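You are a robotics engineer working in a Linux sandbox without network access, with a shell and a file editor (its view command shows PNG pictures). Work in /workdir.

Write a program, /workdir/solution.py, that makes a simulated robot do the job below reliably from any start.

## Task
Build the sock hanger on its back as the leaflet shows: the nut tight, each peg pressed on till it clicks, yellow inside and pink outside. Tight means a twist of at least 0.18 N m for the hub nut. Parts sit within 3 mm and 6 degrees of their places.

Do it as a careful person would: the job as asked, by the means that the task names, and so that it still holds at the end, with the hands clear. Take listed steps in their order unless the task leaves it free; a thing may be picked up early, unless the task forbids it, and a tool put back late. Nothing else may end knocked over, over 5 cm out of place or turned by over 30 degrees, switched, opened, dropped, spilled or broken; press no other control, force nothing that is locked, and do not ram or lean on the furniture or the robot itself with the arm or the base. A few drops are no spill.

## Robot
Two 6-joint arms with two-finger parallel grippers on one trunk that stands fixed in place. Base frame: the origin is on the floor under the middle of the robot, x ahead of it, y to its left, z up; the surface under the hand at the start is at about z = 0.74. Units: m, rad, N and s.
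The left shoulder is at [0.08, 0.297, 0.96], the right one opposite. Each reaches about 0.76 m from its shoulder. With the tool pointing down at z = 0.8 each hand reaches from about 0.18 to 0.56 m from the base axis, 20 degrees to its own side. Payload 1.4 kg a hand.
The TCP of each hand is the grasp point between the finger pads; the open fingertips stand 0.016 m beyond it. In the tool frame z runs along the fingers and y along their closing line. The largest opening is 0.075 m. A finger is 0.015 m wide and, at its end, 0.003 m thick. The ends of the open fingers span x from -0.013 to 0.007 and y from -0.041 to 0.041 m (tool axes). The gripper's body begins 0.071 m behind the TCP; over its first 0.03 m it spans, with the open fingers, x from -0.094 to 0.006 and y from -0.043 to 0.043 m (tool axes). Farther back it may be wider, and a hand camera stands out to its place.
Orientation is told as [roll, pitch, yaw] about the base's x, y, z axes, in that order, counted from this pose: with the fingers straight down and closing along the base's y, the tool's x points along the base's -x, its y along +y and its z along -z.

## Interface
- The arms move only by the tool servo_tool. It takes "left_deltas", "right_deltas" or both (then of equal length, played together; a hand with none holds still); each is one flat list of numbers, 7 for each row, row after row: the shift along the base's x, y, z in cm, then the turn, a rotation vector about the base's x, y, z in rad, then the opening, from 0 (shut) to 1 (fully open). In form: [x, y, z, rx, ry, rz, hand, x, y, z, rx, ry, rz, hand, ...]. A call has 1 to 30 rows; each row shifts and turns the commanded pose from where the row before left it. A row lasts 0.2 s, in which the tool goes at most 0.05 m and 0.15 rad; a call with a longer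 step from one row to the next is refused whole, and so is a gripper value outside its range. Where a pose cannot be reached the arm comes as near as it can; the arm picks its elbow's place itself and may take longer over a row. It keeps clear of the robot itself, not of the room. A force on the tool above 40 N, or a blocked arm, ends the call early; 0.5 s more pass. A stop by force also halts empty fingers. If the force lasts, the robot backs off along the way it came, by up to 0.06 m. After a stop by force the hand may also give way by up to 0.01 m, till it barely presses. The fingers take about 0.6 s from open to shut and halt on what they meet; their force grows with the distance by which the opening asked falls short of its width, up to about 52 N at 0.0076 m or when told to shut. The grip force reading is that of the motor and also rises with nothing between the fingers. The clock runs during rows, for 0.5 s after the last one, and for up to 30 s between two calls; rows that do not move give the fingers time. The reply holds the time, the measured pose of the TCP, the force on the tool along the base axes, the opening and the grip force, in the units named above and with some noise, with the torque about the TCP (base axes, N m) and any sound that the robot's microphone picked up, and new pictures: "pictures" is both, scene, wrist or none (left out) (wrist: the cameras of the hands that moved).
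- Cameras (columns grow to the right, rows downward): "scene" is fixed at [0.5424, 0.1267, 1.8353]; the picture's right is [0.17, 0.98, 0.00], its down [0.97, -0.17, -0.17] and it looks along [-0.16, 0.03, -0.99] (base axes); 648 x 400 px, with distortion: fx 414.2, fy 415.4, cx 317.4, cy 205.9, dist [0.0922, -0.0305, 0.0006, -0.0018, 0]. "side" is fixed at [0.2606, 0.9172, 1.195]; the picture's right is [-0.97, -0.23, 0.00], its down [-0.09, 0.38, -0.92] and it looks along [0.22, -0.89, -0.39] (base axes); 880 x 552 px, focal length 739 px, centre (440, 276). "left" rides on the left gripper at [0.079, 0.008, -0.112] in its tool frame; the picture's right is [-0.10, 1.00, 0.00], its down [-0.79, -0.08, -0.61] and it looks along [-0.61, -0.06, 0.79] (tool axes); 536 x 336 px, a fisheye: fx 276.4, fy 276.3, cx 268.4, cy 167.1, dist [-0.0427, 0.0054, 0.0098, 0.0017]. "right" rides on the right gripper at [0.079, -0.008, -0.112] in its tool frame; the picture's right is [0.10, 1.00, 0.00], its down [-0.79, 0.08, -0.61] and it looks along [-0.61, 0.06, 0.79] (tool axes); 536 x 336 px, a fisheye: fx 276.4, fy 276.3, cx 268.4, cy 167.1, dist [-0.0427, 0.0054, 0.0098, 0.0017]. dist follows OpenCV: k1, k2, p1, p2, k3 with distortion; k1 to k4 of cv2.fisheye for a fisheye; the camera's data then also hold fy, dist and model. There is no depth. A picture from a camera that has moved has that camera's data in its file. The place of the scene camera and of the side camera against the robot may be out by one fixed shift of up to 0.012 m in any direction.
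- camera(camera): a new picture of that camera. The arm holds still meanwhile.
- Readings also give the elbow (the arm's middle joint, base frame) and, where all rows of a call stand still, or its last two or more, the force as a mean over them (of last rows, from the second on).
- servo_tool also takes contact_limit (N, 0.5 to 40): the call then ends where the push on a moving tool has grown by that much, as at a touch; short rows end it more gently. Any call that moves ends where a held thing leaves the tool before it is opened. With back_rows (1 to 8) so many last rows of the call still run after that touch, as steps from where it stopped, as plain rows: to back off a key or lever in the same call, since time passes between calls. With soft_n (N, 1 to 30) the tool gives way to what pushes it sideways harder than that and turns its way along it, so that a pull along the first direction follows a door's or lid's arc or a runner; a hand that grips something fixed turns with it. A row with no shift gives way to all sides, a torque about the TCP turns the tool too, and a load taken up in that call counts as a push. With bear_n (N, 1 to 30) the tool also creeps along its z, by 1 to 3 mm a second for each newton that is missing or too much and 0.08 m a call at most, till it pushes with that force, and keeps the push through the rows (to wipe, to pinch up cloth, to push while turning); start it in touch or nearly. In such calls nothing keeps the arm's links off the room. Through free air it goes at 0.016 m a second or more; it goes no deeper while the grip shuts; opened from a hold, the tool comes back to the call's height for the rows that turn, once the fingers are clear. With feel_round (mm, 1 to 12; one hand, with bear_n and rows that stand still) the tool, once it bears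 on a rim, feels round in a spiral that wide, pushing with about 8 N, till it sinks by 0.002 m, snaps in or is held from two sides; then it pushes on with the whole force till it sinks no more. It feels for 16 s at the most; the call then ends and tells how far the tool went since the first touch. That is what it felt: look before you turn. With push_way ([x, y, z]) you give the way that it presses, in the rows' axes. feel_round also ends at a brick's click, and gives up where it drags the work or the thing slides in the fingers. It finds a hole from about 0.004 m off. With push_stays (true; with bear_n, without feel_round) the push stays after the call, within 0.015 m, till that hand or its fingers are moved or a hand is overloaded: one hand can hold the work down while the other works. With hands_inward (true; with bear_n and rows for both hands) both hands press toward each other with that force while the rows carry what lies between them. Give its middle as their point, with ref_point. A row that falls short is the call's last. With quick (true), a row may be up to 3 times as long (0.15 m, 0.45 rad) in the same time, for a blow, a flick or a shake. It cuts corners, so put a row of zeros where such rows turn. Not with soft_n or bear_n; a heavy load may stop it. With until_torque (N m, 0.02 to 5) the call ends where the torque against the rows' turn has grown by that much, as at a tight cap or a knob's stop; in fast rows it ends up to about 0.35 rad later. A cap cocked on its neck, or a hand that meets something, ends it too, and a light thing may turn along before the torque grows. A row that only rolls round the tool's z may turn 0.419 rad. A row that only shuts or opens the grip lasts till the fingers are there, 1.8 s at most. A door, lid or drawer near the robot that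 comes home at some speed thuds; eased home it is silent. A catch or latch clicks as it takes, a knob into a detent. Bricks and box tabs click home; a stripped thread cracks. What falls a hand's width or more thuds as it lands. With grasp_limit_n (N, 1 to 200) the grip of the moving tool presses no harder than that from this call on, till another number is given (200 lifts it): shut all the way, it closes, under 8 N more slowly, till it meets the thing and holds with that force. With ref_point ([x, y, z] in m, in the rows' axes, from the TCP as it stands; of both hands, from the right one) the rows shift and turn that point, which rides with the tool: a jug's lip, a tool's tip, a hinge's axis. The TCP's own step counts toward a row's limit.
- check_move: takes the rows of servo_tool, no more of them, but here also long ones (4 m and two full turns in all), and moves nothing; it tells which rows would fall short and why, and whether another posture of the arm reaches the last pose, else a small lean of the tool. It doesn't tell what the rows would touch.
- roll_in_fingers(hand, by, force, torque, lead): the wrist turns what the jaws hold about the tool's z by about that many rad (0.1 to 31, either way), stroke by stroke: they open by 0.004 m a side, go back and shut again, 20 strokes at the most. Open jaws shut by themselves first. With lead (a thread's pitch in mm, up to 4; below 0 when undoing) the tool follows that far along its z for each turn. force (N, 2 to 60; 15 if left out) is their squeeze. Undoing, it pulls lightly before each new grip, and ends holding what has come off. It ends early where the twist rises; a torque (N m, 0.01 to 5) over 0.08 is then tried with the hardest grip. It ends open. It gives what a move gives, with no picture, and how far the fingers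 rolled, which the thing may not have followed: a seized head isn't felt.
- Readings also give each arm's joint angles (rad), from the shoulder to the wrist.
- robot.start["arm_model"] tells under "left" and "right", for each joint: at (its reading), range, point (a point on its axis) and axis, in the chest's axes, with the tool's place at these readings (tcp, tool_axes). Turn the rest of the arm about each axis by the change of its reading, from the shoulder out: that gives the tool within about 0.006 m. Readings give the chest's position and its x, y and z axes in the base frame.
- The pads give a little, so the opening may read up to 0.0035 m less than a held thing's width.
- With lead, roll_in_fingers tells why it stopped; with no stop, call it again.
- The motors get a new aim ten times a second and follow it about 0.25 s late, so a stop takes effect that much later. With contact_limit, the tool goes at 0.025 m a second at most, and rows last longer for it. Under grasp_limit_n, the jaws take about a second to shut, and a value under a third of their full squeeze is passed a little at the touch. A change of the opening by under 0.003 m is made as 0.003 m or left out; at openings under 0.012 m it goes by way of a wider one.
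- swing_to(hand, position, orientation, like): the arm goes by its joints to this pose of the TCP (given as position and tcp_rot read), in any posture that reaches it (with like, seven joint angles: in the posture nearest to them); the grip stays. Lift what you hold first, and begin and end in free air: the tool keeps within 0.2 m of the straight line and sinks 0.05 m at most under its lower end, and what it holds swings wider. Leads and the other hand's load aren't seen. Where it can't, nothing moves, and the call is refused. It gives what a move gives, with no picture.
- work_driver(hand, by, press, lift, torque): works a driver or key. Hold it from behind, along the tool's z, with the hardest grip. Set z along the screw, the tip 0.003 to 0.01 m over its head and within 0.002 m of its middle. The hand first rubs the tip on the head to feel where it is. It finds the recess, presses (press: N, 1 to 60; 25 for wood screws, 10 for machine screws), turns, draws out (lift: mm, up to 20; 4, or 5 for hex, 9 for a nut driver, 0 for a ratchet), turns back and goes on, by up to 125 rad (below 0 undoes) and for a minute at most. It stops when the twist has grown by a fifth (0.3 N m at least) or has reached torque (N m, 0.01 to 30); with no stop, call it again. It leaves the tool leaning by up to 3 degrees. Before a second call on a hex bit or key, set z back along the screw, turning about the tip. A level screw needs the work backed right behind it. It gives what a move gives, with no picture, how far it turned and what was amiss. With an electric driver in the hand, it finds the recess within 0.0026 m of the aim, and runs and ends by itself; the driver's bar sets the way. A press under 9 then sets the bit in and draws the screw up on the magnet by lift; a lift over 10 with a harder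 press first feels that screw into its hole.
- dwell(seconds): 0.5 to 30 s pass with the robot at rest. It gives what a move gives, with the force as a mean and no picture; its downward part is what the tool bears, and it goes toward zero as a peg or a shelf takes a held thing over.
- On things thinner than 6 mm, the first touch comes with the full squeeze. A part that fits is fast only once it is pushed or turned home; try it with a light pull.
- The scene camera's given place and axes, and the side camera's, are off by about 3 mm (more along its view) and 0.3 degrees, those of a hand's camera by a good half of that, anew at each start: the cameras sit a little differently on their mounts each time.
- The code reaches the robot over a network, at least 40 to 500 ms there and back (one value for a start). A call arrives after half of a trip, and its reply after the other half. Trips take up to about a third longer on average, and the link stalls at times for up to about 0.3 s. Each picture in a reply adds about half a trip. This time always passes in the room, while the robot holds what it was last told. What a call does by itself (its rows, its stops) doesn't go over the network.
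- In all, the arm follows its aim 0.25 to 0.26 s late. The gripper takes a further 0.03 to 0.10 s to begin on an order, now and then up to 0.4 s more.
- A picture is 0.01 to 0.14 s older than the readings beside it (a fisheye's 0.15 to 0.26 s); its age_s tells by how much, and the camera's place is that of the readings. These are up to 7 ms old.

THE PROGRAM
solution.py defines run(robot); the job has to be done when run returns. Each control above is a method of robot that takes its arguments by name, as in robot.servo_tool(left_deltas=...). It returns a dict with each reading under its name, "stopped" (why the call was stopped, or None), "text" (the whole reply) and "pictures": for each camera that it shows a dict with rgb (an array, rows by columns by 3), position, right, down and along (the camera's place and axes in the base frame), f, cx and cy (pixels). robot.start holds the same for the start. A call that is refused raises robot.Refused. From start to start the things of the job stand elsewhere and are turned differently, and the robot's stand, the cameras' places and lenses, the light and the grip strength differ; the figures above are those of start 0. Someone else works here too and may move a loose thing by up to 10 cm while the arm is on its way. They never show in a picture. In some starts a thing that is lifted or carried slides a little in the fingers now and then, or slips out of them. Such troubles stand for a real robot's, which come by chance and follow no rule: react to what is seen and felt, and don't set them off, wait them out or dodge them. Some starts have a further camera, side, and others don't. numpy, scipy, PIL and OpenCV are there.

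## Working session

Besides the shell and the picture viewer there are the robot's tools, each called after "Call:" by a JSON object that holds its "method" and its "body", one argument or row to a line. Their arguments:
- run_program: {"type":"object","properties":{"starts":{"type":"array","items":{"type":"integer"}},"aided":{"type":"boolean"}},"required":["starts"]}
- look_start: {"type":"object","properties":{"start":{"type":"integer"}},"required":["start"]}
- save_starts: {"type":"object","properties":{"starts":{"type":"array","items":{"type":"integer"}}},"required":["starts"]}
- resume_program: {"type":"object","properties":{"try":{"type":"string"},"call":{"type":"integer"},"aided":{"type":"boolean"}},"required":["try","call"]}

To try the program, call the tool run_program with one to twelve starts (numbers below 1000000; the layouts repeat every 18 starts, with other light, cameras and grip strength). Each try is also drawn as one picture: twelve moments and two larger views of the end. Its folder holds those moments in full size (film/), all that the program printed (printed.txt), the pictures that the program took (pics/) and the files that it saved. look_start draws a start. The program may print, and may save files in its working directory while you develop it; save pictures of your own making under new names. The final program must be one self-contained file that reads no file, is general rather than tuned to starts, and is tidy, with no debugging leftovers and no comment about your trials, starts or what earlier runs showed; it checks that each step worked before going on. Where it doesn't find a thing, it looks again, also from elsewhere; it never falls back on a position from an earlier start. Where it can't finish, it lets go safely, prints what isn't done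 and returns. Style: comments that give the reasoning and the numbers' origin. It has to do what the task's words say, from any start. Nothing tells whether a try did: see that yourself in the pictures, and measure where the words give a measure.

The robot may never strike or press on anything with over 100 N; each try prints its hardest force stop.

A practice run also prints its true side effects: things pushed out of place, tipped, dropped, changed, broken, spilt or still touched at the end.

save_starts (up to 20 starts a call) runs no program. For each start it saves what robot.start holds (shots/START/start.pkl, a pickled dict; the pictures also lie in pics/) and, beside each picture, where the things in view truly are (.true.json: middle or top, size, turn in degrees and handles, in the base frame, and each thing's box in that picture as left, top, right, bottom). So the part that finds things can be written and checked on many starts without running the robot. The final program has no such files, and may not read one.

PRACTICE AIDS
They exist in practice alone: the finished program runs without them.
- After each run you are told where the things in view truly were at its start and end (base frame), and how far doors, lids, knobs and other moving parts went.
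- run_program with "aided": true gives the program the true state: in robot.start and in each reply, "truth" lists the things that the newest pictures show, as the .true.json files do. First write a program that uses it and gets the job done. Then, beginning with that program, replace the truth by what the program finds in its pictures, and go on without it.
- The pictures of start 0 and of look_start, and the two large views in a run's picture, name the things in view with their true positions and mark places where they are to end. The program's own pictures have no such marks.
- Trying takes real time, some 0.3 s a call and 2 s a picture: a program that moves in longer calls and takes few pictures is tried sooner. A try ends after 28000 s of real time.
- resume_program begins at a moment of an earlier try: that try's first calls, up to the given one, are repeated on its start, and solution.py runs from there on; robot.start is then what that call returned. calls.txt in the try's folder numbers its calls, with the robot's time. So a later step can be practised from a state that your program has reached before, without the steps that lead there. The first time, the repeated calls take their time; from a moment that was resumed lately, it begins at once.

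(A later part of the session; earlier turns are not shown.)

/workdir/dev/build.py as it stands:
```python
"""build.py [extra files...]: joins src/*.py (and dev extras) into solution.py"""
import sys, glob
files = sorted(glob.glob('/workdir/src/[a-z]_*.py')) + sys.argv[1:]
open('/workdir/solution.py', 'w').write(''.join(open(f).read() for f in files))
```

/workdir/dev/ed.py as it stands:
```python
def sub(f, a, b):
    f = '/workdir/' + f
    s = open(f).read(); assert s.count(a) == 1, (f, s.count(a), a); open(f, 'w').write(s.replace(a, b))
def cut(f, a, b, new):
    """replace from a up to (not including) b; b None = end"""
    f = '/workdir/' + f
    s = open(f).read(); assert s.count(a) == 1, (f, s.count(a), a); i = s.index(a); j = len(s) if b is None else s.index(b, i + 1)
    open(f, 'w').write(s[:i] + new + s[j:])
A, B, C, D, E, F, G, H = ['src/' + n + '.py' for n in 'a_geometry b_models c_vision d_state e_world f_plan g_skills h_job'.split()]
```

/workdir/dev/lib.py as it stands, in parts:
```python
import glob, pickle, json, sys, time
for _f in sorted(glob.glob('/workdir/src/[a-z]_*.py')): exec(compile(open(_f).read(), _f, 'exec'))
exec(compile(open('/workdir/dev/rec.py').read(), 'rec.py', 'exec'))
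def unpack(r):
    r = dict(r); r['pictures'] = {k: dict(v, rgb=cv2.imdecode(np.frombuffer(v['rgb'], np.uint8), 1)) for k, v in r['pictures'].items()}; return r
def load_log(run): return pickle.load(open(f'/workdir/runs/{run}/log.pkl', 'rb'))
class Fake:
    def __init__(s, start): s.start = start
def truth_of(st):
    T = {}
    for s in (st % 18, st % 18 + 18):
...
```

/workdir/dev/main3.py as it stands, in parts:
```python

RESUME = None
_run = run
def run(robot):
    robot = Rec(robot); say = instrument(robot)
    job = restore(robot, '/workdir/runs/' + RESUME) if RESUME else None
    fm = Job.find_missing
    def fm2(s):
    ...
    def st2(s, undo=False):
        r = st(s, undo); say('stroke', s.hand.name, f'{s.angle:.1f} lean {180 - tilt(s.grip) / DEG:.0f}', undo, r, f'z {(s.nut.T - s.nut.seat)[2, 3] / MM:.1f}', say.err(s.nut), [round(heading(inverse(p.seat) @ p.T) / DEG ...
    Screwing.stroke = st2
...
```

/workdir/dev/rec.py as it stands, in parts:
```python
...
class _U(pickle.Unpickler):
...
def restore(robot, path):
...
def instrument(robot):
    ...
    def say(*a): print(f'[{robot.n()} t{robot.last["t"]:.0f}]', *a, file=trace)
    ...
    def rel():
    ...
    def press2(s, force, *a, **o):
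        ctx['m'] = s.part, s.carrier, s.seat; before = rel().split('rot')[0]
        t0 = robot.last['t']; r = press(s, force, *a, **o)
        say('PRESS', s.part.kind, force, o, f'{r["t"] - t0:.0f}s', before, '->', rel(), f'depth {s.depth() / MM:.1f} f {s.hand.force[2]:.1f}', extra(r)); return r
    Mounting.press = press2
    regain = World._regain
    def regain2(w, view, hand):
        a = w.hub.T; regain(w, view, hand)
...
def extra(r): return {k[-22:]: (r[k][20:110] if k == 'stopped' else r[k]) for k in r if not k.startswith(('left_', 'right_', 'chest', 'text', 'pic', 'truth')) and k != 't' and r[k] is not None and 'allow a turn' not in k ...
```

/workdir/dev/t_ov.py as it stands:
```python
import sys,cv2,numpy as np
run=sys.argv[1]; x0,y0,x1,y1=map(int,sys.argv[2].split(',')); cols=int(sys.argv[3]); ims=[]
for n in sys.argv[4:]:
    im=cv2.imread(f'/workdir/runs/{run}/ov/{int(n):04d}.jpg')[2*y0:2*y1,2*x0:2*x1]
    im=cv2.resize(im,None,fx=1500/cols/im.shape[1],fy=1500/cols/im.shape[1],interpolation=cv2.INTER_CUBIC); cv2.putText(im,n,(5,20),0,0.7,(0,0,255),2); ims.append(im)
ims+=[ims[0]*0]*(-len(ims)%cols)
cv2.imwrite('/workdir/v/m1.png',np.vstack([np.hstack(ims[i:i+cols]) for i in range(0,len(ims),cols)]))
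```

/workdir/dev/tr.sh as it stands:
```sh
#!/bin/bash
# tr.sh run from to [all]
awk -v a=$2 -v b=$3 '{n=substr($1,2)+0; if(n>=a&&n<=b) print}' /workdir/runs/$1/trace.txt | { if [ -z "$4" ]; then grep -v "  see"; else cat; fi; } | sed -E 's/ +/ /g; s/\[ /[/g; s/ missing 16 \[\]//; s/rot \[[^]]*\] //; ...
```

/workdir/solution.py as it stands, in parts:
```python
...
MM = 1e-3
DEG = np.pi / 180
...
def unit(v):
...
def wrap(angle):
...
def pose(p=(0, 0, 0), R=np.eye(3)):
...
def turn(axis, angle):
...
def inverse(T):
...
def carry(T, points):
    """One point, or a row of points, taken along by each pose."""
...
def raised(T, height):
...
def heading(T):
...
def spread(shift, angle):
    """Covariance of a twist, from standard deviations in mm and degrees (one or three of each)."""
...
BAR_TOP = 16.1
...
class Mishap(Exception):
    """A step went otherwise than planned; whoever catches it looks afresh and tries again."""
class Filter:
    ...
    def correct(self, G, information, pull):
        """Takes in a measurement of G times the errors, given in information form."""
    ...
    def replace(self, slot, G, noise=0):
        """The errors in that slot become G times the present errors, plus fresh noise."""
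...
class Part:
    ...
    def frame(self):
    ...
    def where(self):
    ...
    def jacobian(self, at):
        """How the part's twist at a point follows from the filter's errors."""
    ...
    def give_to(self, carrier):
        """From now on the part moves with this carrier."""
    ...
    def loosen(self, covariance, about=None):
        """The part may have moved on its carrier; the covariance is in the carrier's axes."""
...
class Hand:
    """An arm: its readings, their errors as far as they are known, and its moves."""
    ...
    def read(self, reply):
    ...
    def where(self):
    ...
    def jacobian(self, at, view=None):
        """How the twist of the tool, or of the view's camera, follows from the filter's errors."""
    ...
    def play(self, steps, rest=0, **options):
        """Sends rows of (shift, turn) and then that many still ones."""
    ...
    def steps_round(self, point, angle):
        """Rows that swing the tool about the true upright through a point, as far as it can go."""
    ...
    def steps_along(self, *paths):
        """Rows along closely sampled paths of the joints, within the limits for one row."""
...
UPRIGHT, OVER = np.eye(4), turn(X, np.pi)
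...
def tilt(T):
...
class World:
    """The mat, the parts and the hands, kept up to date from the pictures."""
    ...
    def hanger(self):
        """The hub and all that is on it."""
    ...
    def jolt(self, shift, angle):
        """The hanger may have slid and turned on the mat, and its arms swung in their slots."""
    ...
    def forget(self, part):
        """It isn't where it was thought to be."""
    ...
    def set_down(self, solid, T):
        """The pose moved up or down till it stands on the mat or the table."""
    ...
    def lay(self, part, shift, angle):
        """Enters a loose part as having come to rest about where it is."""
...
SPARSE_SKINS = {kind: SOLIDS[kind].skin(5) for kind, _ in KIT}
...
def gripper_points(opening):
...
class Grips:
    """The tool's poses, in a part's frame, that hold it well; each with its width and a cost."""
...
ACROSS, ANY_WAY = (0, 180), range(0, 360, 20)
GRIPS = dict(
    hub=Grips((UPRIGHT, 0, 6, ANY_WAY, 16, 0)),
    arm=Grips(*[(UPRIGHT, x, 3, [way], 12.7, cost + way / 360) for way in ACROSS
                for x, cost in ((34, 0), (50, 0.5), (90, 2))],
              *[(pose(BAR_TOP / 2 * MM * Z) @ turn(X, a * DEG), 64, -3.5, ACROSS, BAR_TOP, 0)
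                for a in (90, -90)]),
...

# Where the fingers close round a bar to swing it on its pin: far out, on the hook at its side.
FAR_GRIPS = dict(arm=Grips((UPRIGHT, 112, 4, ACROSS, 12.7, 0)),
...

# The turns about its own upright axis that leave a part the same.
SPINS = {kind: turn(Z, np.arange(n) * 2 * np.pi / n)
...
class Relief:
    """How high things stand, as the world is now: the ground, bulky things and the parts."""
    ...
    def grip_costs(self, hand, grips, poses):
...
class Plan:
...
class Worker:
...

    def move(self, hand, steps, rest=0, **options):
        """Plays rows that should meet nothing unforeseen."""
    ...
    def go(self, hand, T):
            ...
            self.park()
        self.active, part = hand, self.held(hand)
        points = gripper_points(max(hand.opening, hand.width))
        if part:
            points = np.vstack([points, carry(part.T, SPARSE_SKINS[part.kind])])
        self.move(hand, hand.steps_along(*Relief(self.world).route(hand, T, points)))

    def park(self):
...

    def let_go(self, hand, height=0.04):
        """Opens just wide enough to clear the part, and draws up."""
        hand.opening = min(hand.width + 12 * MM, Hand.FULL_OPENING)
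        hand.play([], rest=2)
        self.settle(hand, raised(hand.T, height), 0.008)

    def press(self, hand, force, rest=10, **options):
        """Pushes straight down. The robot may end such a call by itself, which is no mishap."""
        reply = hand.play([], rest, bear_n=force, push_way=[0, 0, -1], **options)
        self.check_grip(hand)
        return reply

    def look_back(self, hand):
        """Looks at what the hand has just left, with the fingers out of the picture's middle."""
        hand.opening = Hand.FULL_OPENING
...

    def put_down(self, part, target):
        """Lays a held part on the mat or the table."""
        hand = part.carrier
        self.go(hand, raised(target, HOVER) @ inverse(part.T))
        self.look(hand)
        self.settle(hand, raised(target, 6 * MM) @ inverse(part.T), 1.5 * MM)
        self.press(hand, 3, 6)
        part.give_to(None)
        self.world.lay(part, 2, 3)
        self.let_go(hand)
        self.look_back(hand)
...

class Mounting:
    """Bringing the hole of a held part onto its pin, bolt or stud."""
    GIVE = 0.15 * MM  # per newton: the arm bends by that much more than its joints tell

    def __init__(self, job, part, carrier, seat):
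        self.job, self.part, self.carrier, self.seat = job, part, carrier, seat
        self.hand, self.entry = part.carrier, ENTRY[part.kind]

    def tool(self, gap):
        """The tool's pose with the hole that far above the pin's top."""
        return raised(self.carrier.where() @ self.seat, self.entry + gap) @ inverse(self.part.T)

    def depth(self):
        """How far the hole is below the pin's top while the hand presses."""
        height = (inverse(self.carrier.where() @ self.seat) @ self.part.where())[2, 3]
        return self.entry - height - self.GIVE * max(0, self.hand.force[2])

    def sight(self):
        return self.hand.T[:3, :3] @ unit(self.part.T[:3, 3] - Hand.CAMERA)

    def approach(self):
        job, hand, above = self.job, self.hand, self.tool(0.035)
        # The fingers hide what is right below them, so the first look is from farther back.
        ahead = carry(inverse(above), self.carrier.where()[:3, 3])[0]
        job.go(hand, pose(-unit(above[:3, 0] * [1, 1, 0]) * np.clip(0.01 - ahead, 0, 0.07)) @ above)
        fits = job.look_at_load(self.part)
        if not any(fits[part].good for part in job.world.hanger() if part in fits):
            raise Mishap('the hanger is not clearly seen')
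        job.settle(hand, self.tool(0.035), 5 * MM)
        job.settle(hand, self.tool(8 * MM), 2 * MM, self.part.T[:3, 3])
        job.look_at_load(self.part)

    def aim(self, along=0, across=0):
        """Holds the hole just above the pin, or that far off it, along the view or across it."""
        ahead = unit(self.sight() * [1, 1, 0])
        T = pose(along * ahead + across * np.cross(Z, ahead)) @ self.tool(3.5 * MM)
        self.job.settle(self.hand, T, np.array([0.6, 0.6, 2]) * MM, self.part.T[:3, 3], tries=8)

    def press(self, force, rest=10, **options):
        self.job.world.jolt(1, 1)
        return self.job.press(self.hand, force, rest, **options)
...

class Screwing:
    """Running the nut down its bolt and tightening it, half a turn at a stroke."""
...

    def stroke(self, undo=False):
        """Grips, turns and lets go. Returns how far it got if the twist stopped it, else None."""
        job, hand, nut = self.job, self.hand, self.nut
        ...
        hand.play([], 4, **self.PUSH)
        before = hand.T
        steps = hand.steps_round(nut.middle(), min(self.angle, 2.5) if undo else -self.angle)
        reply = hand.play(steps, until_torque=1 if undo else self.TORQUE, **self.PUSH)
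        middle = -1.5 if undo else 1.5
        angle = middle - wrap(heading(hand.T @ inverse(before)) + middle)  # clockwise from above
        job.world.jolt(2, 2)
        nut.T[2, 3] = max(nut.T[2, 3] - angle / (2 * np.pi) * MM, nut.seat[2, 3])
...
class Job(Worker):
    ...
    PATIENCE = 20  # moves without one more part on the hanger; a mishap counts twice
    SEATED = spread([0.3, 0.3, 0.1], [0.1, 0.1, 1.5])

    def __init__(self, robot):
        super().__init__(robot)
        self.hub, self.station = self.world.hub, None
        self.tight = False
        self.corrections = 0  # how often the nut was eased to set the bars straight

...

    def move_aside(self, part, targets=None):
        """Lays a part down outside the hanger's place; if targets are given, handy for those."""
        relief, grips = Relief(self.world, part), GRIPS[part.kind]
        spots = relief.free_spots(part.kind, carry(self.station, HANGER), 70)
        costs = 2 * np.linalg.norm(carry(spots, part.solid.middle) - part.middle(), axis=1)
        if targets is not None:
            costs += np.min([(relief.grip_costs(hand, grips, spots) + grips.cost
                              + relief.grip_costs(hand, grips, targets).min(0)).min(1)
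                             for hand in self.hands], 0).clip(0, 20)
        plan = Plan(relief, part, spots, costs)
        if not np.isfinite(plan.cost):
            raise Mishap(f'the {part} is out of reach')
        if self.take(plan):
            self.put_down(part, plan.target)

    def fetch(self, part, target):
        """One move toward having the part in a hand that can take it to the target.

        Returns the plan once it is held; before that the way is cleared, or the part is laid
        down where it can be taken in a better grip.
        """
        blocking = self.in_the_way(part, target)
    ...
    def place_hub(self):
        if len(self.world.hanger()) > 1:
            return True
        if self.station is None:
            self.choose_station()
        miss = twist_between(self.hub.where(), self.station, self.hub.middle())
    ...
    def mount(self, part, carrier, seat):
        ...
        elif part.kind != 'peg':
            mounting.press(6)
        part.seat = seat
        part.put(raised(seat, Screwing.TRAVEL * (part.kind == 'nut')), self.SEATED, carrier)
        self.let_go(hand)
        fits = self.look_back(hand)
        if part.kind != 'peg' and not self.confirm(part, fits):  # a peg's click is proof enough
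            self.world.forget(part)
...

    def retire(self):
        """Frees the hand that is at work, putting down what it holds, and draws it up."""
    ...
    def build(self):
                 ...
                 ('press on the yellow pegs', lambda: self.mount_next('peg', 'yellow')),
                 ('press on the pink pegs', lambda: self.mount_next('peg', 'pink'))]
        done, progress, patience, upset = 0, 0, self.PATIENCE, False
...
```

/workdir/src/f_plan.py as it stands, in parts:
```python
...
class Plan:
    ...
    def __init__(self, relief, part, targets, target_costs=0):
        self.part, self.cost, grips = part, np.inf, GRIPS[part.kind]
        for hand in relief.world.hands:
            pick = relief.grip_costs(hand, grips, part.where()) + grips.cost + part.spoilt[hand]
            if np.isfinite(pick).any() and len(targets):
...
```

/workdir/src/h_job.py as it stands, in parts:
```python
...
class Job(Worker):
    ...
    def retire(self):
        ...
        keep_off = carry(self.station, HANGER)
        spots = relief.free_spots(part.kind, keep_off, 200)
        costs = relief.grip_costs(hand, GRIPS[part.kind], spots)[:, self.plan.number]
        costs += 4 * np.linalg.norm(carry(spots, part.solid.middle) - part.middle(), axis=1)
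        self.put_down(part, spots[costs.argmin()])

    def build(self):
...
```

View /workdir/v/m1.png

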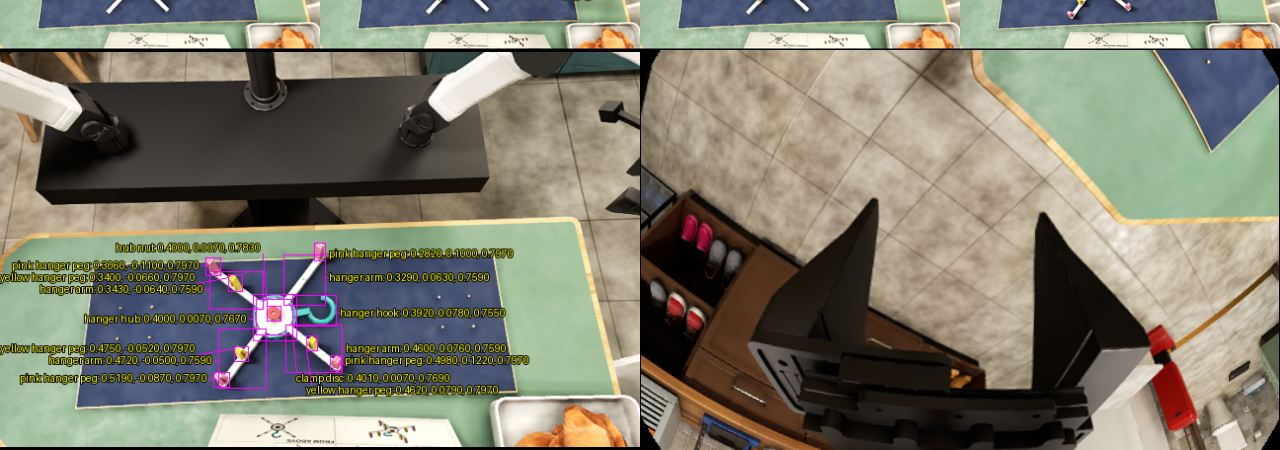

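```bash
cd /workdir/dev; cp -r ../src /workdir/v/src_025; python - <<'E'
from ed import *
cut(H, 'class Mounting:', 'class Screwing:', '''class Mounting:
    """Bringing the hole of a held part onto its pin, bolt or stud."""
    GIVE = 0.15 * MM  # per newton: the arm bends by that much more than its joints tell
    TOUCH = 6         # N; well over the joints' friction, and too little to turn a part in the grip
    # A pin finds its hole from about 1 mm off. These are the aims of one try after another, in mm
    # along the line of sight, where a picture says the least, and across it.
    AIMS = [(0, 0), (0, 0), (1.2, 0), (-1.2, 0), (0, 1.2), (0, -1.2), (2.2, 0), (-2.2, 0)]
    # Under a touch a peg sinks by 2 mm, a nut by 3.5 mm and the others all the way. From half of
    # that on, the pin is in the hole.
    SUNK = dict(peg=1 * MM, nut=1.8 * MM, arm=5 * MM, hook=5 * MM, disc=5 * MM)

    def __init__(self, job, part, carrier, seat):
        self.job, self.part, self.carrier, self.seat = job, part, carrier, seat
        self.hand, self.entry, self.clicked = part.carrier, ENTRY[part.kind], False

    def tool(self, gap):
        """The tool's pose with the hole that far above the pin's top."""
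        return raised(self.carrier.where() @ self.seat, self.entry + gap) @ inverse(self.part.T)

    def depth(self):
        """How far the hole is below the pin's top while the hand presses."""
        height = (inverse(self.carrier.where() @ self.seat) @ self.part.where())[2, 3]
        return self.entry - height - self.GIVE * max(0, self.hand.force[2])

    def sight(self):
        """The way from the camera to the hole, in the tool's axes."""
        return unit(self.part.T[:3, 3] - Hand.CAMERA)

    def approach(self):
        job, hand, above = self.job, self.hand, self.tool(0.035)
        # The fingers hide what is right below them, so the first look is from farther back.
        ahead = carry(inverse(above), self.carrier.where()[:3, 3])[0]
        back = pose(-unit(above[:3, 0] * [1, 1, 0]) * np.clip(0.01 - ahead, 0, 0.07)) @ above
        back = raised(back, np.arange(0, 0.12, 0.01))
        job.go(hand, back[Relief(job.world).clear(back, job.bulk(hand), 0.015).argmax()])
        fits = job.look_at_load(self.part)
        if not any(fits[part].good for part in job.world.hanger() if part in fits):
            raise Mishap('the hanger is not clearly seen')
        job.go(hand, self.tool(0.035))
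        self.look_closely()

    def look_closely(self):
        self.job.settle(self.hand, self.tool(8 * MM), 2.5 * MM, self.part.T[:3, 3], pace=0.008)
        self.job.look_at_load(self.part)

    def touch(self, along, across):
        """Lowers the hole onto the pin, or that many mm off it. Returns how deep it gets."""
        ahead = unit(self.hand.T[:3, :3] @ self.sight() * [1, 1, 0])
        T = pose((along * ahead + across * np.cross(Z, ahead)) * MM) @ self.tool(3.5 * MM)
        self.job.settle(self.hand, T, np.array([0.6, 0.6, 2]) * MM, self.part.T[:3, 3], tries=8)
        self.press(self.TOUCH)
        return self.depth()

    def press(self, force, rest=10):
        self.job.world.jolt(1, 1)
        reply = self.job.press(self.hand, force, rest)
        self.clicked |= any(sound in reply.get('heard', '') for sound in ('snap', 'click'))

    def rest_on_pin(self):
        """Takes in that the part rests on the pin's top.

        A picture leaves open how far along the line of sight the hole is; the height settles that.
        """
        at, sight = self.part.where()[:3, 3], np.r_[self.sight(), 0, 0, 0]
        self.part.loosen(np.outer(sight, sight) * (1.5 * MM) ** 2)
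        G = (self.part.jacobian(at) - self.carrier.jacobian(at))[2:3]
        information = np.array([[(0.3 * MM) ** -2]])
        self.job.world.state.correct(G, information, information @ [self.depth()])

    def draw_back(self):
        """Lifts the part off and looks again, since each touch may shift the light hanger."""
        rise = max(0, self.depth()) + 8 * MM
        self.job.settle(self.hand, raised(self.hand.T, rise), 4 * MM, pace=0.005)
        self.look_closely()

    def click_on(self):
        """A peg takes about 15 N; from 27 N on it slides in the fingers."""
        for force in (19, 26):
            if not self.clicked:
                self.press(force, 12)
        return self.clicked

    def engage(self):
        """Tries till the pin is in the hole, and a peg has clicked."""
        kind, aims = self.part.kind, list(self.AIMS)
        self.approach()
        # So slight a sinking can be told only after a touch beside the hole has given the height.
        gauged = kind not in ('nut', 'peg')
        for _ in range(len(aims) + 1):
            depth = self.touch(*aims.pop(0)) if gauged else self.touch(0, 4.5)
            if self.clicked:
                return
            if gauged and depth > self.SUNK[kind]:
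                if kind != 'peg' or (depth < 4.5 * MM and self.click_on()):
                    return
            elif abs(depth) < 4.5 * MM:  # else it has met something other than the pin's top
                self.rest_on_pin()
                gauged = True
            self.draw_back()
            if not aims:
                break
        raise Mishap(f'the {self.part} does not go on')


''')
sub(H, '''    def stroke(self, undo=False):
        """Grips, turns and lets go. Returns how far it got if the twist stopped it, else None."""''',
'''    def ease(self):
        """Undoes it by half a turn, which frees the parts below it."""
        for _ in range(int(np.ceil(3.3 / self.angle))):
            self.stroke(undo=True)

    def stroke(self, undo=False):
        """Grips, turns and lets go. Returns how far it got if the twist stopped it, else None."""''')
sub(H, '''        before = hand.T
        steps = hand.steps_round(nut.middle(), min(self.angle, 2.5) if undo else -self.angle)
        reply = hand.play(steps, until_torque=1 if undo else self.TORQUE, **self.PUSH)
        middle = -1.5 if undo else 1.5
        angle = middle - wrap(heading(hand.T @ inverse(before)) + middle)  # clockwise from above
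''', '''        before, angle = hand.T, -self.angle if undo else self.angle  # clockwise from above
        reply = hand.play(hand.steps_round(nut.middle(), -angle),
                          until_torque=1 if undo else self.TORQUE, **self.PUSH)
        angle = angle / 2 - wrap(heading(hand.T @ inverse(before)) + angle / 2)
''')
cut(H, '    def move_aside(', '    def fetch(', '''    def move_aside(self, part, targets=None):
        """Lays a part down outside the hanger's place; if targets are given, handy for those."""
        relief, grips = Relief(self.world, part), GRIPS[part.kind]
        spots = relief.free_spots(part.kind, carry(self.station, HANGER), 70)
        costs = 2 * np.linalg.norm(carry(spots, part.solid.middle) - part.middle(), axis=1)
        if targets is not None:
            costs += np.min([(relief.grip_costs(hand, grips, spots) + grips.cost
                              + relief.grip_costs(hand, grips, targets).min(0)).min(1)
                             for hand in self.hands], 0)
        if part.kind == 'arm' and tilt(part.T) > 1:
            # An arm on its side is held by top and bottom, and the gripper can't lie flat on the
            # table. So it is set on an edge, from which it drops upright if under 37 degrees.
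            spots = spots @ turn(X, np.sign(part.T[2, 1]) * 30 * DEG)
            spots = raised(self.world.set_down(part.solid, spots), 6 * MM)
        plan = Plan(relief, part, spots, costs)
        if not np.isfinite(plan.cost):
            raise Mishap(f'the {part} is out of reach')
        if self.take(plan):
            self.put_down(part, plan.target)

''')
sub(H, '''        if len(self.world.hanger()) > 1:
            return True
''', '''        if len(self.world.hanger()) > 1:
            self.station = self.hub.where()
            return True
''')
sub(H, '''            mounting.press(6)
''', '''            mounting.press(mounting.TOUCH)
''')
cut(H, "        fits = self.look_back(hand)\n        if part.kind != 'peg' and not", '    def retire(', '''        self.confirm(part, self.look_back(hand))

    def confirm(self, part, fits):
        """Makes sure that a part shows in its place, in that picture or else from another side."""
        for yaw in (0.6, -0.6, 0, None):
            if part in fits and fits[part].good:
                return
            if yaw is not None:
                self.world.jolt(3, 3)
                fits = self.look_at(part.middle(), 0.25, yaw=yaw)
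        self.world.forget(part)
        raise Mishap(f'the {part} has not stayed on')

    def swings(self):
        """For each arm, the angle by which it stands off the middle of its slot."""
        return {part: heading(inverse(part.seat) @ part.T)
                for part in self.world.hanger() if part.kind == 'arm'}

    def straighten(self, arm):
        """Closes the fingers round an arm's proper place, but so loosely that they only swing it."""
        grips, relief = FAR_GRIPS, Relief(self.world, arm)
        costs = np.array([relief.grip_costs(hand, grips, arm.where()) + grips.cost
                          for hand in self.hands])
        if not np.isfinite(costs.min()):
            return
        k, number = np.unravel_index(costs.argmin(), costs.shape)
        hand, grip = self.hands[k], grips.T[number]
        hand.opening = Hand.FULL_OPENING
        self.go(hand, raised(arm.where() @ grip, 0.03))
        self.look(hand)
        # The fingers stop 1 mm short on each side, so they aim that much past the place.
        past = pose(MM * np.sign(self.LEAD - self.swings()[arm]) * Y)
        T = self.hub.where() @ arm.seat @ turn(Z, self.LEAD) @ past @ grip
        hand.opening = grips.width[number] + 0.028
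        self.settle(hand, raised(T, 0.018), 2 * MM)
        self.settle(hand, T, 1.2 * MM)
        hand.opening = grips.width[number] + 2 * MM
        self.move(hand, [], rest=2)
        self.let_go(hand)
        arm.T = arm.T @ turn(Z, (self.LEAD - self.swings()[arm]) / 2)  # it may not have followed
        arm.loosen(spread(0, [0, 0, 2.5]), arm.T[:3, 3])
        self.world.jolt(1.5, 1.5)
        self.look_back(hand)

    def tighten(self):
        """One go at having the nut tight with the arms straight. Returns whether it is."""
        if self.tight:
            return True
        nut = next(part for part in self.world.hanger() if part.kind == 'nut')
        screwing = Screwing(self, nut)
        screwing.run_down()
        self.look_at(self.hub.middle(), 0.3)
        if nut.T[2, 3] > nut.seat[2, 3] + 2.5 * MM:
            screwing.ease()
            raise Mishap('the nut is stuck above its seat')
        crooked = np.abs(list(self.swings().values())).max() > self.CROOKED
        self.tight = not crooked or self.corrections == 2
        if not self.tight:
            self.corrections += 1
            screwing.ease()
            for arm, swing in self.swings().items():
                if abs(swing - self.LEAD) > 1.7 * DEG:
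                    self.straighten(arm)
        return False

    def look_over(self):
        """Makes sure that all pegs are still on; the other parts are clamped by the nut."""
        fits = self.look_at(self.hub.middle(), 0.3)
        for part in self.world.hanger():
            if part.kind == 'peg':
                self.confirm(part, fits)
        return True

''')
sub(H, '''    SEATED = spread([0.3, 0.3, 0.1], [0.1, 0.1, 1.5])
''', '''    SEATED = spread([0.3, 0.3, 0.1], [0.1, 0.1, 1.5])
    # The arms have 3 degrees of play in their slots, and stay as the nut clamps them. At 2.7
    # degrees an arm's middle is 3 mm off. Turning the nut draws the hub a little ahead of them,
    # so they are set that much ahead.
    CROOKED, LEAD = 2.2 * DEG, -1.3 * DEG
''')
sub(H, "how often the nut was eased to set the bars straight", "how often the nut was eased to set the arms straight")
sub(H, '''lambda: self.mount_next('peg', 'pink'))]''', '''lambda: self.mount_next('peg', 'pink')),
                 ('look the hanger over', self.look_over)]''')

cut(F, '# Where the fingers close round a bar', '# The turns about its own', '''# Where the fingers close round an arm to swing it on its pin: the farther out, the more exactly.
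FAR_GRIPS = Grips((UPRIGHT, 112, 4, ACROSS, 12.7, 0), (UPRIGHT, 85, 4, ACROSS, 12.7, 0.5))

''')
sub(F, "@ turn(X, a * DEG), 64, -3.5, ACROSS, BAR_TOP, 0)", "@ turn(X, a * DEG), 50, -1, ACROSS, BAR_TOP, 0)")

sub(G, '''        self.active, part = hand, self.held(hand)
        points = gripper_points(max(hand.opening, hand.width))
        if part:
            points = np.vstack([points, carry(part.T, SPARSE_SKINS[part.kind])])
        self.move(hand, hand.steps_along(*Relief(self.world).route(hand, T, points)))
''', '''        self.active = hand
        self.move(hand, hand.steps_along(*Relief(self.world).route(hand, T, self.bulk(hand))))
''')
sub(G, '''    def move(self, hand,''', '''    def bulk(self, hand):
        """Points all over a gripper and what it holds, in the tool's frame."""
        points, part = gripper_points(max(hand.opening, hand.width)), self.held(hand)
        return np.vstack([points, carry(part.T, SPARSE_SKINS[part.kind])]) if part else points

    def move(self, hand,''')
cut(G, '    def let_go(', '    def look_back(', '''    def let_go(self, hand, height=0.04):
        """Opens just wide enough to clear the part, and draws up between the pads' planes."""
        hand.opening = min(hand.width + 12 * MM, Hand.FULL_OPENING)
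        rise = hand.T[:3, 1] * hand.T[2, 1]  # where one finger is below the other, it is to stay put
        hand.play([np.r_[3 * MM * rise, 0, 0, 0]] * 2)
        self.settle(hand, pose(height * unit(Z - rise)) @ hand.T, 0.008)

    def press(self, hand, force, rest):
        """Pushes straight down. The robot may end such a call by itself, which is no mishap."""
        reply = hand.play([], rest, bear_n=force, push_way=[0, 0, -1])
        self.check_grip(hand)
        return reply

''')
cut(G, '    def put_down(', None, '''    def put_down(self, part, target):
        """Lays a held part on the mat or the table. It may have slid, so the way down is felt."""
        hand = part.carrier
        self.go(hand, raised(target, 0.035) @ self.plan.grip)
        self.press(hand, 3, 20)
        part.give_to(None)
        self.world.lay(part, 3, 4)
        self.let_go(hand)
        self.look_back(hand)
''')
E
sed -i 's/for p in s.job.world.hanger() if p.kind in FAR_GRIPS\]/for p in s.job.world.hanger() if p.kind in ("arm", "hook")]/' main3.py
python - <<'E'
import re
s=open('/workdir/dev/rec.py').read()
s=s.replace("""        t0 = robot.last['t']; r = press(s, force, *a, **o)
        say('PRESS', s.part.kind, force, o, f'{r["t"] - t0:.0f}s', before, '->', rel(), f'depth {s.depth() / MM:.1f} f {s.hand.force[2]:.1f}', extra(r)); return r""","""        t0 = robot.last['t']; press(s, force, *a, **o); r = robot.last
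        say('PRESS', s.part.kind, force, before, '->', rel(), f'depth {s.depth() / MM:.1f} f {s.hand.force[2]:.1f}', extra(r))""")
s=s.replace("    regain = World._regain\n","""    rop = Mounting.rest_on_pin
    def rop2(s):
        a = s.part.T[:3, 3] / MM; rop(s); say('   gauge', s.part.T[:3, 3] / MM - a, f'left {s.depth() / MM:.1f}')
    Mounting.rest_on_pin = rop2
    regain = World._regain
""")
open('/workdir/dev/rec.py','w').write(s)
E
python build.py rec.py main3.py; python -c "
import ast;ast.parse(open('/workdir/solution.py').read())"; ls ../runs/025_start1/snap ../runs/025_start0/snap | tr '\n' ' '
```

```text
../runs/025_start0/snap: 109.pkl 139.pkl 168.pkl 175.pkl 181.pkl 20.pkl 216.pkl 245.pkl 275.pkl 39.pkl 455.pkl 501.pkl 521.pkl 546.pkl 567.pkl 58.pkl 593.pkl 615.pkl 643.pkl 666.pkl 670.pkl 699.pkl 728.pkl 749.pkl 778.pkl 818.pkl 83.pkl 850.pkl 856.pkl 857.pkl 858.pkl 859.pkl 860.pkl 861.pkl 862.pkl 863.pkl  ../runs/025_start1/snap: 123.pkl 151.pkl 177.pkl 20.pkl 212.pkl 232.pkl 268.pkl 41.pkl 442.pkl 495.pkl 513.pkl 535.pkl 563.pkl 590.pkl 65.pkl 89.pkl 
```

```bash
cd /workdir/dev; sed -n '1,3p;590,592p' ../runs/025_start1/calls.txt | cut -c1-200; ls ../runs/024_start0/snap | head -3; sed -n '1,3p;384,386p' ../runs/024_start0/calls.txt | cut -c1-150
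```

```text
1 2.6 s servo_tool
2 6.5 s servo_tool
3 6.9 s camera
590 1177.1 s servo_tool
591 1182.3 s servo_tool
592 1186.2 s servo_tool
406.pkl
416.pkl
446.pkl
1 3.1 s servo_tool
2 5.5 s servo_tool
3 5.6 s camera
384 937.6 s servo_tool
385 938.6 s servo_tool
386 940.0 s servo_tool
```

```bash
cd /workdir/dev; python - <<'E'
from ed import *
sub(H, '''        spots = relief.free_spots(part.kind, keep_off, 200)
        costs = relief.grip_costs(hand, GRIPS[part.kind], spots)[:, self.plan.number]
        costs += 4 * np.linalg.norm(carry(spots, part.solid.middle) - part.middle(), axis=1)
        self.put_down(part, spots[costs.argmin()])
''', '''        spots = relief.free_spots(part.kind, keep_off, 200)
        costs = relief.grip_costs(hand, GRIPS[part.kind], spots)[:, self.plan.number]
        costs += 4 * np.linalg.norm(carry(spots, part.solid.middle) - part.middle(), axis=1)
        self.put_down(part, spots[costs.argmin()] if np.isfinite(costs).any() else self.plan.origin)
''')
sub(F, "        self.part, self.cost, grips = part, np.inf, GRIPS[part.kind]\n", "        self.part, self.origin, self.cost, grips = part, part.where(), np.inf, GRIPS[part.kind]\n")
sub(F, "relief.grip_costs(hand, grips, part.where()) + grips.cost + part.spoilt", "relief.grip_costs(hand, grips, self.origin) + grips.cost + part.spoilt")
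s=open('main3.py').read()
s=s.replace("RESUME = None\n","""import glob
def find_snapshot(t):
    if t <= 0: return None
    for d in sorted(glob.glob('/workdir/runs/*/snap'))[::-1]:
        try: times = {l.split()[0]: float(l.split()[1]) for l in open(d[:-4] + 'calls.txt')}
        except OSError: continue
        for f in os.listdir(d):
            if abs(times.get(f[:-4], -9) - t) < 0.051: print('from', d[14:-5], f); return d + '/' + f
    print('NO SNAPSHOT'); raise SystemExit
""").replace("job = restore(robot, '/workdir/runs/' + RESUME) if RESUME else None","path = find_snapshot(robot.start['t']); job = path and restore(robot, path)")
open('main3.py','w').write(s)
E
python build.py rec.py main3.py; grep -m1 "^\[590" ../runs/025_start1/trace.txt | cut -c1-100
```

```text
[590 t1177]   see right 0.4s ypeg:1.0/0.72 warm:0.8/0.90 thub:0.6/0.56 wdisc:0.8/0.68 thook:0.6/0.54
```

Call:
{"method": "resume_program", "body": {
  "try": "025_start1",
  "call": 590,
  "aided": true
}}

```text
start 1: the program ran to its end; ended at 1692 s after 311 calls; force stops 0; side effects: none; picture: runs/026_start1/film.png
truly, at the start (base frame, m): hanger hub middle [0.356, -0.074, 0.766], turned -155.0 degrees; hanger arm middle [0.424, 0.125, 0.759], turned 0.0 degrees; hanger arm middle [0.424, 0.075, 0.759], turned 0.0 degrees; hanger arm middle [0.374, -0.231, 0.759], turned -13.0 degrees; hanger arm middle [0.379, -0.289, 0.759], turned -176.0 degrees; hanger hook middle [0.543, -0.258, 0.755], turned -40.0 degrees; clamp disc middle [0.555, 0.115, 0.753], turned -90.0 degrees; hub nut middle [0.528, 0.308, 0.754], turned -123.0 degrees; yellow hanger peg middle [0.42, 0.185, 0.78], turned -90.0 degrees; yellow hanger peg middle [0.48, 0.245, 0.78], turned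 -90.0 degrees; yellow hanger peg middle [0.42, -0.385, 0.78], turned -90.0 degrees; yellow hanger peg middle [0.48, -0.445, 0.78], turned -90.0 degrees; pink hanger peg middle [0.48, 0.185, 0.78], turned -90.0 degrees; pink hanger peg middle [0.42, 0.245, 0.78], turned -90.0 degrees; pink hanger peg middle [0.48, -0.385, 0.78], turned -90.0 degrees; pink hanger peg middle [0.42, -0.445, 0.78], turned -90.0 degrees
truly, at the end (base frame, m): hanger hub middle [0.452, -0.067, 0.767], turned -79.0 degrees; hanger arm middle [0.502, 0.009, 0.759], turned 57.0 degrees; hanger arm middle [0.527, -0.12, 0.759], turned -35.0 degrees; hanger arm middle [0.376, -0.018, 0.759], turned 148.0 degrees; hanger arm middle [0.402, -0.143, 0.759], turned -123.0 degrees; hanger hook middle [0.522, -0.052, 0.755], turned 13.0 degrees; clamp disc middle [0.453, -0.067, 0.769], turned -121.0 degrees; hub nut middle [0.452, -0.067, 0.783], turned 139.0 degrees; yellow hanger peg middle [0.373, -0.016, 0.796], turned -31.0 degrees; yellow hanger peg middle [0.504, 0.012, 0.797], turned -122.0 degrees; yellow hanger peg middle [0.4, -0.147, 0.797], turned 57.0 degrees; yellow hanger peg middle [0.531, -0.122, 0.797], turned -36.0 degrees; pink hanger peg middle [0.534, 0.059, 0.797], turned -121.0 degrees; pink hanger peg middle [0.325, 0.013, 0.796], turned -33.0 degrees; pink hanger peg middle [0.585, -0.382, 0.78], turned -44.0 degrees; pink hanger peg middle [0.37, -0.194, 0.797], turned -123.0 degrees
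from 025_start1 590.pkl
Trying again, since the yellow peg does not go on.
Trying again, since the hanger is not clearly seen.
Trying again, since the hanger is not clearly seen.
Trying again, since the pink peg is out of reach.
Trying again, since the pink peg is out of reach.
Trying again, since the pink peg is out of reach.
Trying again, since the pink peg is out of reach.
Trying again, since the pink peg is out of reach.
Trying again, since the pink peg is out of reach.
Trying again, since the pink peg is out of reach.
Trying again, since the pink peg is out of reach.
['press on the pink pegs', 'look the hanger over']
```

```bash
cd /workdir/dev; W=170 bash tr.sh 026_start1 590 950 | grep -v look_at | head -75
```

```text
[590 t1177] take yellow peg left cost 0.9 at [477.19 237.72 747.03] yaw 89 tilt 0 lean 34 w 14 to [523.8 -12.52 762.68] yaw 45 tilt 0
[602 t1201] inhand [23.94 0.79 49.86] err [4.74 6.11 -1.31 4.06 1.88] c [2.94 7.84 0.44 -0.29 -0.15] REL [0.04 -2.5 -1.76]
[605 t1206] inhand [24.2 0.86 49.7 ] err [4.83 5.67 -2.66 3.88 1.81] c [2.88 7.77 0.44 -0.23 -0.16] REL [-0.1 -2.86 -3.11]
[607 t1210] PRESS peg 6 [4.29 0.29 10.2 ] -> [5.73 -5.75 1.11] depth 6.0 f 5.1
[612 t1216] inhand [24.36 0.87 49.52] err [4.62 6.51 -1.9 3.86 1.82] c [3.26 7.83 0.45 0.43 -0.16] REL [0.02 -1.88 -2.35]
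[616 t1223] PRESS peg 6 [4.71 -0.4 12.19] -> [4.96 -4.27 1.3 ] depth 5.9 f 4.3
[620 t1228] inhand [24.39 0.98 49.39] err [5.79 7.04 -1.86 3.58 1.77] c [3.53 8.73 0.44 0.42 -0.17] REL [0.28 -2.81 -2.3 ]
[622 t1233] PRESS peg 6 [4.22 -0.12 10.4 ] -> [5.68 -5.07 0.49] depth 6.8 f 4.4
[626 t1238] inhand [24.41 1. 49.21] err [5.29 7.28 -1.93 3.58 0.87] c [3.33 8.9 0.44 0.82 -0.17] REL [0.06 -2.53 -2.38]
[629 t1243] PRESS peg 6 [4.05 0.09 11.42] -> [5.19 -6.54 0.45] depth 6.8 f 4.4
[633 t1248] inhand [24.46 0.99 49.03] err [5.49 7.63 -2.45 2.88 0.75] c [3.05 8.64 0.44 0.86 -0.18] REL [0.8 -2.51 -2.89]
[641 t1260] PRESS peg 6 [4.66 -0.23 11.02] -> [5.53 -5.88 0.59] depth 6.6 f 4.6
[645 t1264] inhand [24.54 1.03 48.88] err [5.5 7.71 -1.87 2.66 0.84] c [3.27 8.65 0.44 0.6 -0.18] REL [0.66 -2.32 -2.31]
[650 t1272] PRESS peg 6 [3.9 -0.12 11.44] -> [4.88 -5.36 0.52] depth 6.7 f 4.6
[654 t1277] inhand [24.61 1.08 48.75] err [5.83 7.77 -2.71 2.64 0.53] c [3.12 8.98 0.43 0.02 -0.19] REL [0.67 -2.89 -3.15]
[657 t1283] PRESS peg 6 [4.76 -0.21 11.98] -> [6.36 -4.97 0.55] depth 6.6 f 4.8
[661 t1288] inhand [24.65 1.05 48.67] err [4.86 6.82 -1.77 2.18 0.7 ] c [3.49 8.37 0.43 0.81 -0.2 ] REL [-0.45 -2.01 -2.21]
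[666 t1296] PRESS peg 6 [4.52 0.06 11.35] -> [4.91 -4.94 0.41] depth 6.7 f 5.0
[670 t1300] inhand [24.71 1.06 48.66] err [5.17 7.41 -2.62 2.78 0.71] c [3.12 9.07 0.43 0.53 -0.2 ] REL [-0.25 -2.62 -3.06]
[673 t1306] PRESS peg 6 [4.32 -0.68 12.56] -> [4.9 -5.55 0.76] depth 6.4 f 4.9
[677 t1311] inhand [24.75 1.05 48.65] err [5.56 7.63 -1.87 2.58 0.5 ] c [3.01 8.76 0.44 -0.04 -0.21] REL [0.39 -2.75 -2.31]
[677 t1311] MISHAP the yellow peg does not go on
[678 t1313] put_down yellow peg [470.84 31.47 747. ] yaw 118 tilt 0
[684 t1327] take yellow peg left cost 1.4 at [470.03 32.44 747.01] yaw 119 tilt 0 lean 26 w 14 to [499.51 2.92 762.65] yaw 58 tilt 0
[697 t1346] inhand [18.66 -0.21 52.56] err [2.66 7.66 -0.8 -0.54 -0.58] c [3.37 7.92 0.46 -0.08 -0.24] REL [-0.59 0.47 -1.26]
[701 t1352] inhand [18.74 -0.22 52.47] err [2.56 8.17 -0.95 -0.14 0.49] c [3.36 7.88 0.46 -0.12 -0.25] REL [-0.17 0.85 -1.41]
[710 t1364] PRESS peg 6 [4.87 0.44 10.58] -> [4.92 1.18 7.82] depth -0.9 f 6.8
[710 t1364] gauge [-0.34 -0.01 0.98] left -0.0
[714 t1369] inhand [18.49 -0.19 53.3 ] err [2.88 9.12 0.09 -0.17 0.8 ] c [3.47 8.95 0.45 0.19 -0.25] REL [-0.17 0.59 -0.36]
[720 t1378] PRESS peg 6 [-0.33 -0.24 11.49] -> [0.28 -0.7 4.82] depth 2.3 f 5.3
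[721 t1381] PRESS peg 19 [0.28 -0.7 4.82] -> [0.41 -0.8 -3.6 ] depth 8.9 f 17.6 {'heard': 'snap'}
[725 t1387] take pink peg right cost 0.3 at [416.46 -454.34 747.02] yaw 92 tilt 0 lean 9 w 14 to [364.3 -202.62 763. ] yaw 57 tilt 0
[737 t1412] inhand [6.74 0.3 51.2 ] err [5.65 7.98 -3.77 0.5 0.95] c [3.55 8.07 0.12 -0.34 -0.12] REL [1.09 -1.8 -3.9 ]
[740 t1416] inhand [6.79 0.28 51.01] err [5.1 7.32 -3.26 0.02 0.49] c [3.57 7.74 0.11 -0.31 -0.12] REL [0.49 -1.5 -3.37]
[742 t1421] PRESS peg 6 [4.23 -0.16 11.3 ] -> [3.97 -0.66 10.61] depth -3.7 f 6.8
[742 t1421] gauge [-1.63 0.11 3.83] left -0.1
[746 t1425] inhand [6.39 0.34 51.84] err [4.73 7.42 -2.73 -0.19 1.47] c [3.52 7.31 0.09 -0.29 -0.13] REL [0.77 -0.94 -2.82]
[755 t1437] PRESS peg 6 [-1.01 -0.1 11.24] -> [-0.81 0.81 7.52] depth -0.5 f 5.7
[755 t1437] gauge [-0.21 0.01 0.49] left -0.0
[758 t1441] inhand [6.38 0.13 52.18] err [4.43 7.5 -1.83 0.65 0.48] c [3.17 8.07 0.09 0.61 -0.13] REL [0.22 -1.36 -1.92]
[760 t1446] PRESS peg 6 [-0.29 0.21 12.8 ] -> [-0.43 0.42 6.95] depth 0.1 f 5.7
[760 t1446] gauge [0.04 -0. -0.09] left 0.0
[763 t1449] inhand [6.34 0.05 51.99] err [4.88 7.57 -1.83 0.55 0.5 ] c [3.55 8.55 0.08 0.05 -0.13] REL [-0.1 -1.65 -1.91]
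[765 t1454] PRESS peg 6 [0.32 -1.23 12.11] -> [-0.43 -1.18 9.41] depth -2.6 f 7.1
[765 t1454] gauge [-1.09 0. 2.47] left -0.1
[769 t1458] inhand [5.24 0.07 54.34] err [3.49 8.02 0.08 0.01 0.83] c [4.24 7.11 0.08 -0.02 -0.13] REL [0.36 1.12 0. ]
[772 t1464] PRESS peg 6 [-0.02 1.61 10.73] -> [-0.21 1.49 7.14] depth -0.2 f 6.7
[772 t1464] gauge [-0.1 0. 0.23] left -0.0
[775 t1467] inhand [5.19 0.07 54.45] err [2.97 8.94 0.75 -0.05 0.72] c [3.72 8.18 0.07 0.1 -0.13] REL [0.22 1.05 0.68]
[781 t1476] PRESS peg 6 [0.87 -0.45 10.83] -> [0.23 0. 4.89] depth 2.2 f 5.1
[782 t1480] PRESS peg 19 [0.23 0. 4.89] -> [0.05 0.23 -2.18] depth 7.6 f 16.6 {'heard': 'snap'}
[786 t1485] take pink peg left cost 0.4 at [417.13 237.81 747.07] yaw 88 tilt 0 lean 9 w 11 to [321.14 4.59 762.77] yaw 149 tilt 0
[799 t1511] inhand [6.86 -0.25 55. ] err [2.47 7.78 -0.21 -0.47 0.74] c [3.86 8.33 0.33 -0.35 -0.02] REL [0.89 1.2 -0.54]
[802 t1517] inhand [6.75 -0.33 54.96] err [3.29 8.18 0.16 -0.67 0.64] c [3.96 8.5 0.33 -0.33 -0.02] REL [0.4 0.63 -0.17]
[805 t1522] PRESS peg 6 [-0.2 -4.29 10.38] -> [-0.55 -4.57 7.6 ] depth -0.7 f 6.7
[805 t1522] gauge [-0.27 -0.01 0.65] left -0.0
[808 t1526] inhand [6.79 -0.17 54.24] err [3.74 7.89 -1.31 -0.35 -0.03] c [4.18 8.91 0.32 -0.35 -0.01] REL [-0.16 1.1 -1.63]
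[811 t1531] PRESS peg 6 [-0.45 0.19 11.86] -> [0.25 -0.24 8.05] depth -1.1 f 6.5
[811 t1531] gauge [-0.48 -0.01 1.16] left -0.0
[814 t1535] inhand [6.39 -0.24 55.3 ] err [2.71 7.88 0.1 -0.33 0.6 ] c [3.78 8.72 0.32 -0.23 -0.01] REL [0.47 1.28 -0.22]
[817 t1540] PRESS peg 6 [-0.52 0.15 11.57] -> [0.08 0.27 4.63] depth 2.4 f 5.5
[818 t1544] PRESS peg 19 [0.08 0.27 4.63] -> [0.62 -0.2 -2.6 ] depth 7.9 f 17.3 {'heard': 'snap'}
[822 t1549] take pink peg left cost 0.7 at [477.11 177.56 747.14] yaw 90 tilt 0 lean 26 w 14 to [528.86 52.15 762.55] yaw 59 tilt 0
[834 t1568] inhand [18.35 0.15 52.45] err [3.9 8.02 -0.85 0.81 0.53] c [3.64 8.73 0.37 0.32 -0.25] REL [-0.47 -0.58 -1.22]
[839 t1575] inhand [18.26 0.15 52.25] err [3.2 7.07 -1.4 0.21 0.54] c [3.54 8.54 0.36 0.24 -0.25] REL [-1.44 -0.46 -1.77]
[842 t1580] PRESS peg 6 [4.57 -0.04 11.91] -> [4.59 -0.6 8.16] depth -1.3 f 7.1
[842 t1580] gauge [-0.53 -0.01 1.48] left -0.1
[846 t1585] inhand [17.85 -0.03 53.48] err [3.53 9.23 -0.51 0.44 0.46] c [4. 9.02 0.34 -0.33 -0.24] REL [-0.06 0.52 -0.85]
[848 t1590] PRESS peg 6 [-0.07 -0. 12.18] -> [-0.01 -0.08 4.26] depth 2.8 f 5.8
[849 t1593] PRESS peg 19 [-0.01 -0.08 4.26] -> [0.19 -0.95 -3.81] depth 9.1 f 17.5 {'heard': 'snap'}
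[853 t1598] take pink peg right cost 0.9 at [476.75 -393.86 747.11] yaw 91 tilt 0 lean 26 w 14 to [572.37 -164.12 763.03] yaw 144 tilt 0
[860 t1614] REGAIN [448.96 -76.41 746.8 ] yaw 11 tilt 0 -> [621.16 -157.34 747.08] yaw -54 tilt 0
[866 t1623] REGAIN [618.83 -157.08 747.03] yaw -58 tilt 1 -> [693.75 -208.76 740. ] yaw -62 tilt 0
[866 t1623] inhand [18.74 0.67 52.78] err [3.02 10.19 -1.1 -0.51 -0.31] c None REL None
[866 t1623] MISHAP the hanger is not clearly seen
```

```bash
cd /workdir/dev; python t_ov.py 026_start1 0,0,536,336 2 605 740 746 860; python - <<'E'
from lib import *
log=load_log('026_start1')
for i in range(604-590,609-590):
    n,kw,r=log[i]; print(i+590,{k:v for k,v in kw.items() if 'deltas' not in k},r['left_position'],r['left_tcp_rot'],r['left_joint angles'],r.get('left_mean force'),r['stopped'])
print(log[607-590][2]['text'][-700:])
print(load_log('025_start1')[0][2]['arm_model']['left']['range'])
E
```

```text
604 {} [0.5227, 0.0088, 0.8291] [-0.108, -0.56, -0.693] [0.513, 0.864, 0.0, 1.251, 0.49, 1.37, -0.155] None None
605 {'pictures': 'wrist'} [0.5226, 0.0089, 0.8291] [-0.108, -0.56, -0.691] [0.513, 0.864, 0.0, 1.251, 0.49, 1.37, -0.155] [-0.1, 0.05, 0.94] None
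606 {} [0.5253, 0.0118, 0.823] [-0.115, -0.555, -0.684] [0.503, 0.883, 0.0, 1.237, 0.492, 1.361, -0.157] None None
607 {'bear_n': 6, 'push_way': [0, 0, -1]} [0.5298, 0.0096, 0.8135] [-0.121, -0.578, -0.684] [0.501, 0.899, 0.0, 1.258, 0.435, 1.353, -0.159] [-0.37, 0.33, 5.09] None
608 {} [0.5271, 0.0113, 0.8185] [-0.12, -0.564, -0.684] [0.501, 0.89, 0.0, 1.248, 0.466, 1.354, -0.159] None None
, 5.09]
left_torque: [0.07, 0.05, 0.03]
left_width: 0.0125
left_gripper_force: 49.7
left_joint angles: [0.501, 0.899, 0.0, 1.258, 0.435, 1.353, -0.159]
left_elbow: [0.2591, 0.1911, 1.1241]
right_position: [0.2783, -0.5683, 1.0034]
right_tcp_rot: [0.023, -0.009, -0.906]
right_wrist_force: [0.4, -1.0, 0.3]
right_mean force: [0.22, -0.57, -0.06]
right_torque: [-0.04, -0.04, 0.0]
right_width: 0.0749
right_gripper_force: 0.0
right_joint angles: [-0.899, 0.475, 0.0, 1.14, 1.518, 1.548, 0.007]
right_elbow: [0.1471, -0.41, 1.1951]
left joints allow a turn about the tool's z of: [1.92, -2.269]
chest position: [-0.0002, -0.0, 0.96]
chest axes: [[1.0, 0.0, 0.0001], [0.0, 1.0, 0.0], [-0.0001, 0.0, 1.0]]
[[-2.58309, 3.01942], [-1.53589, 2.05949], [0.0, 0.0], [0.03491, 3.05433], [-1.53589, 1.53589], [0.03491, 3.10669], [-2.05949, 2.05949]]
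```

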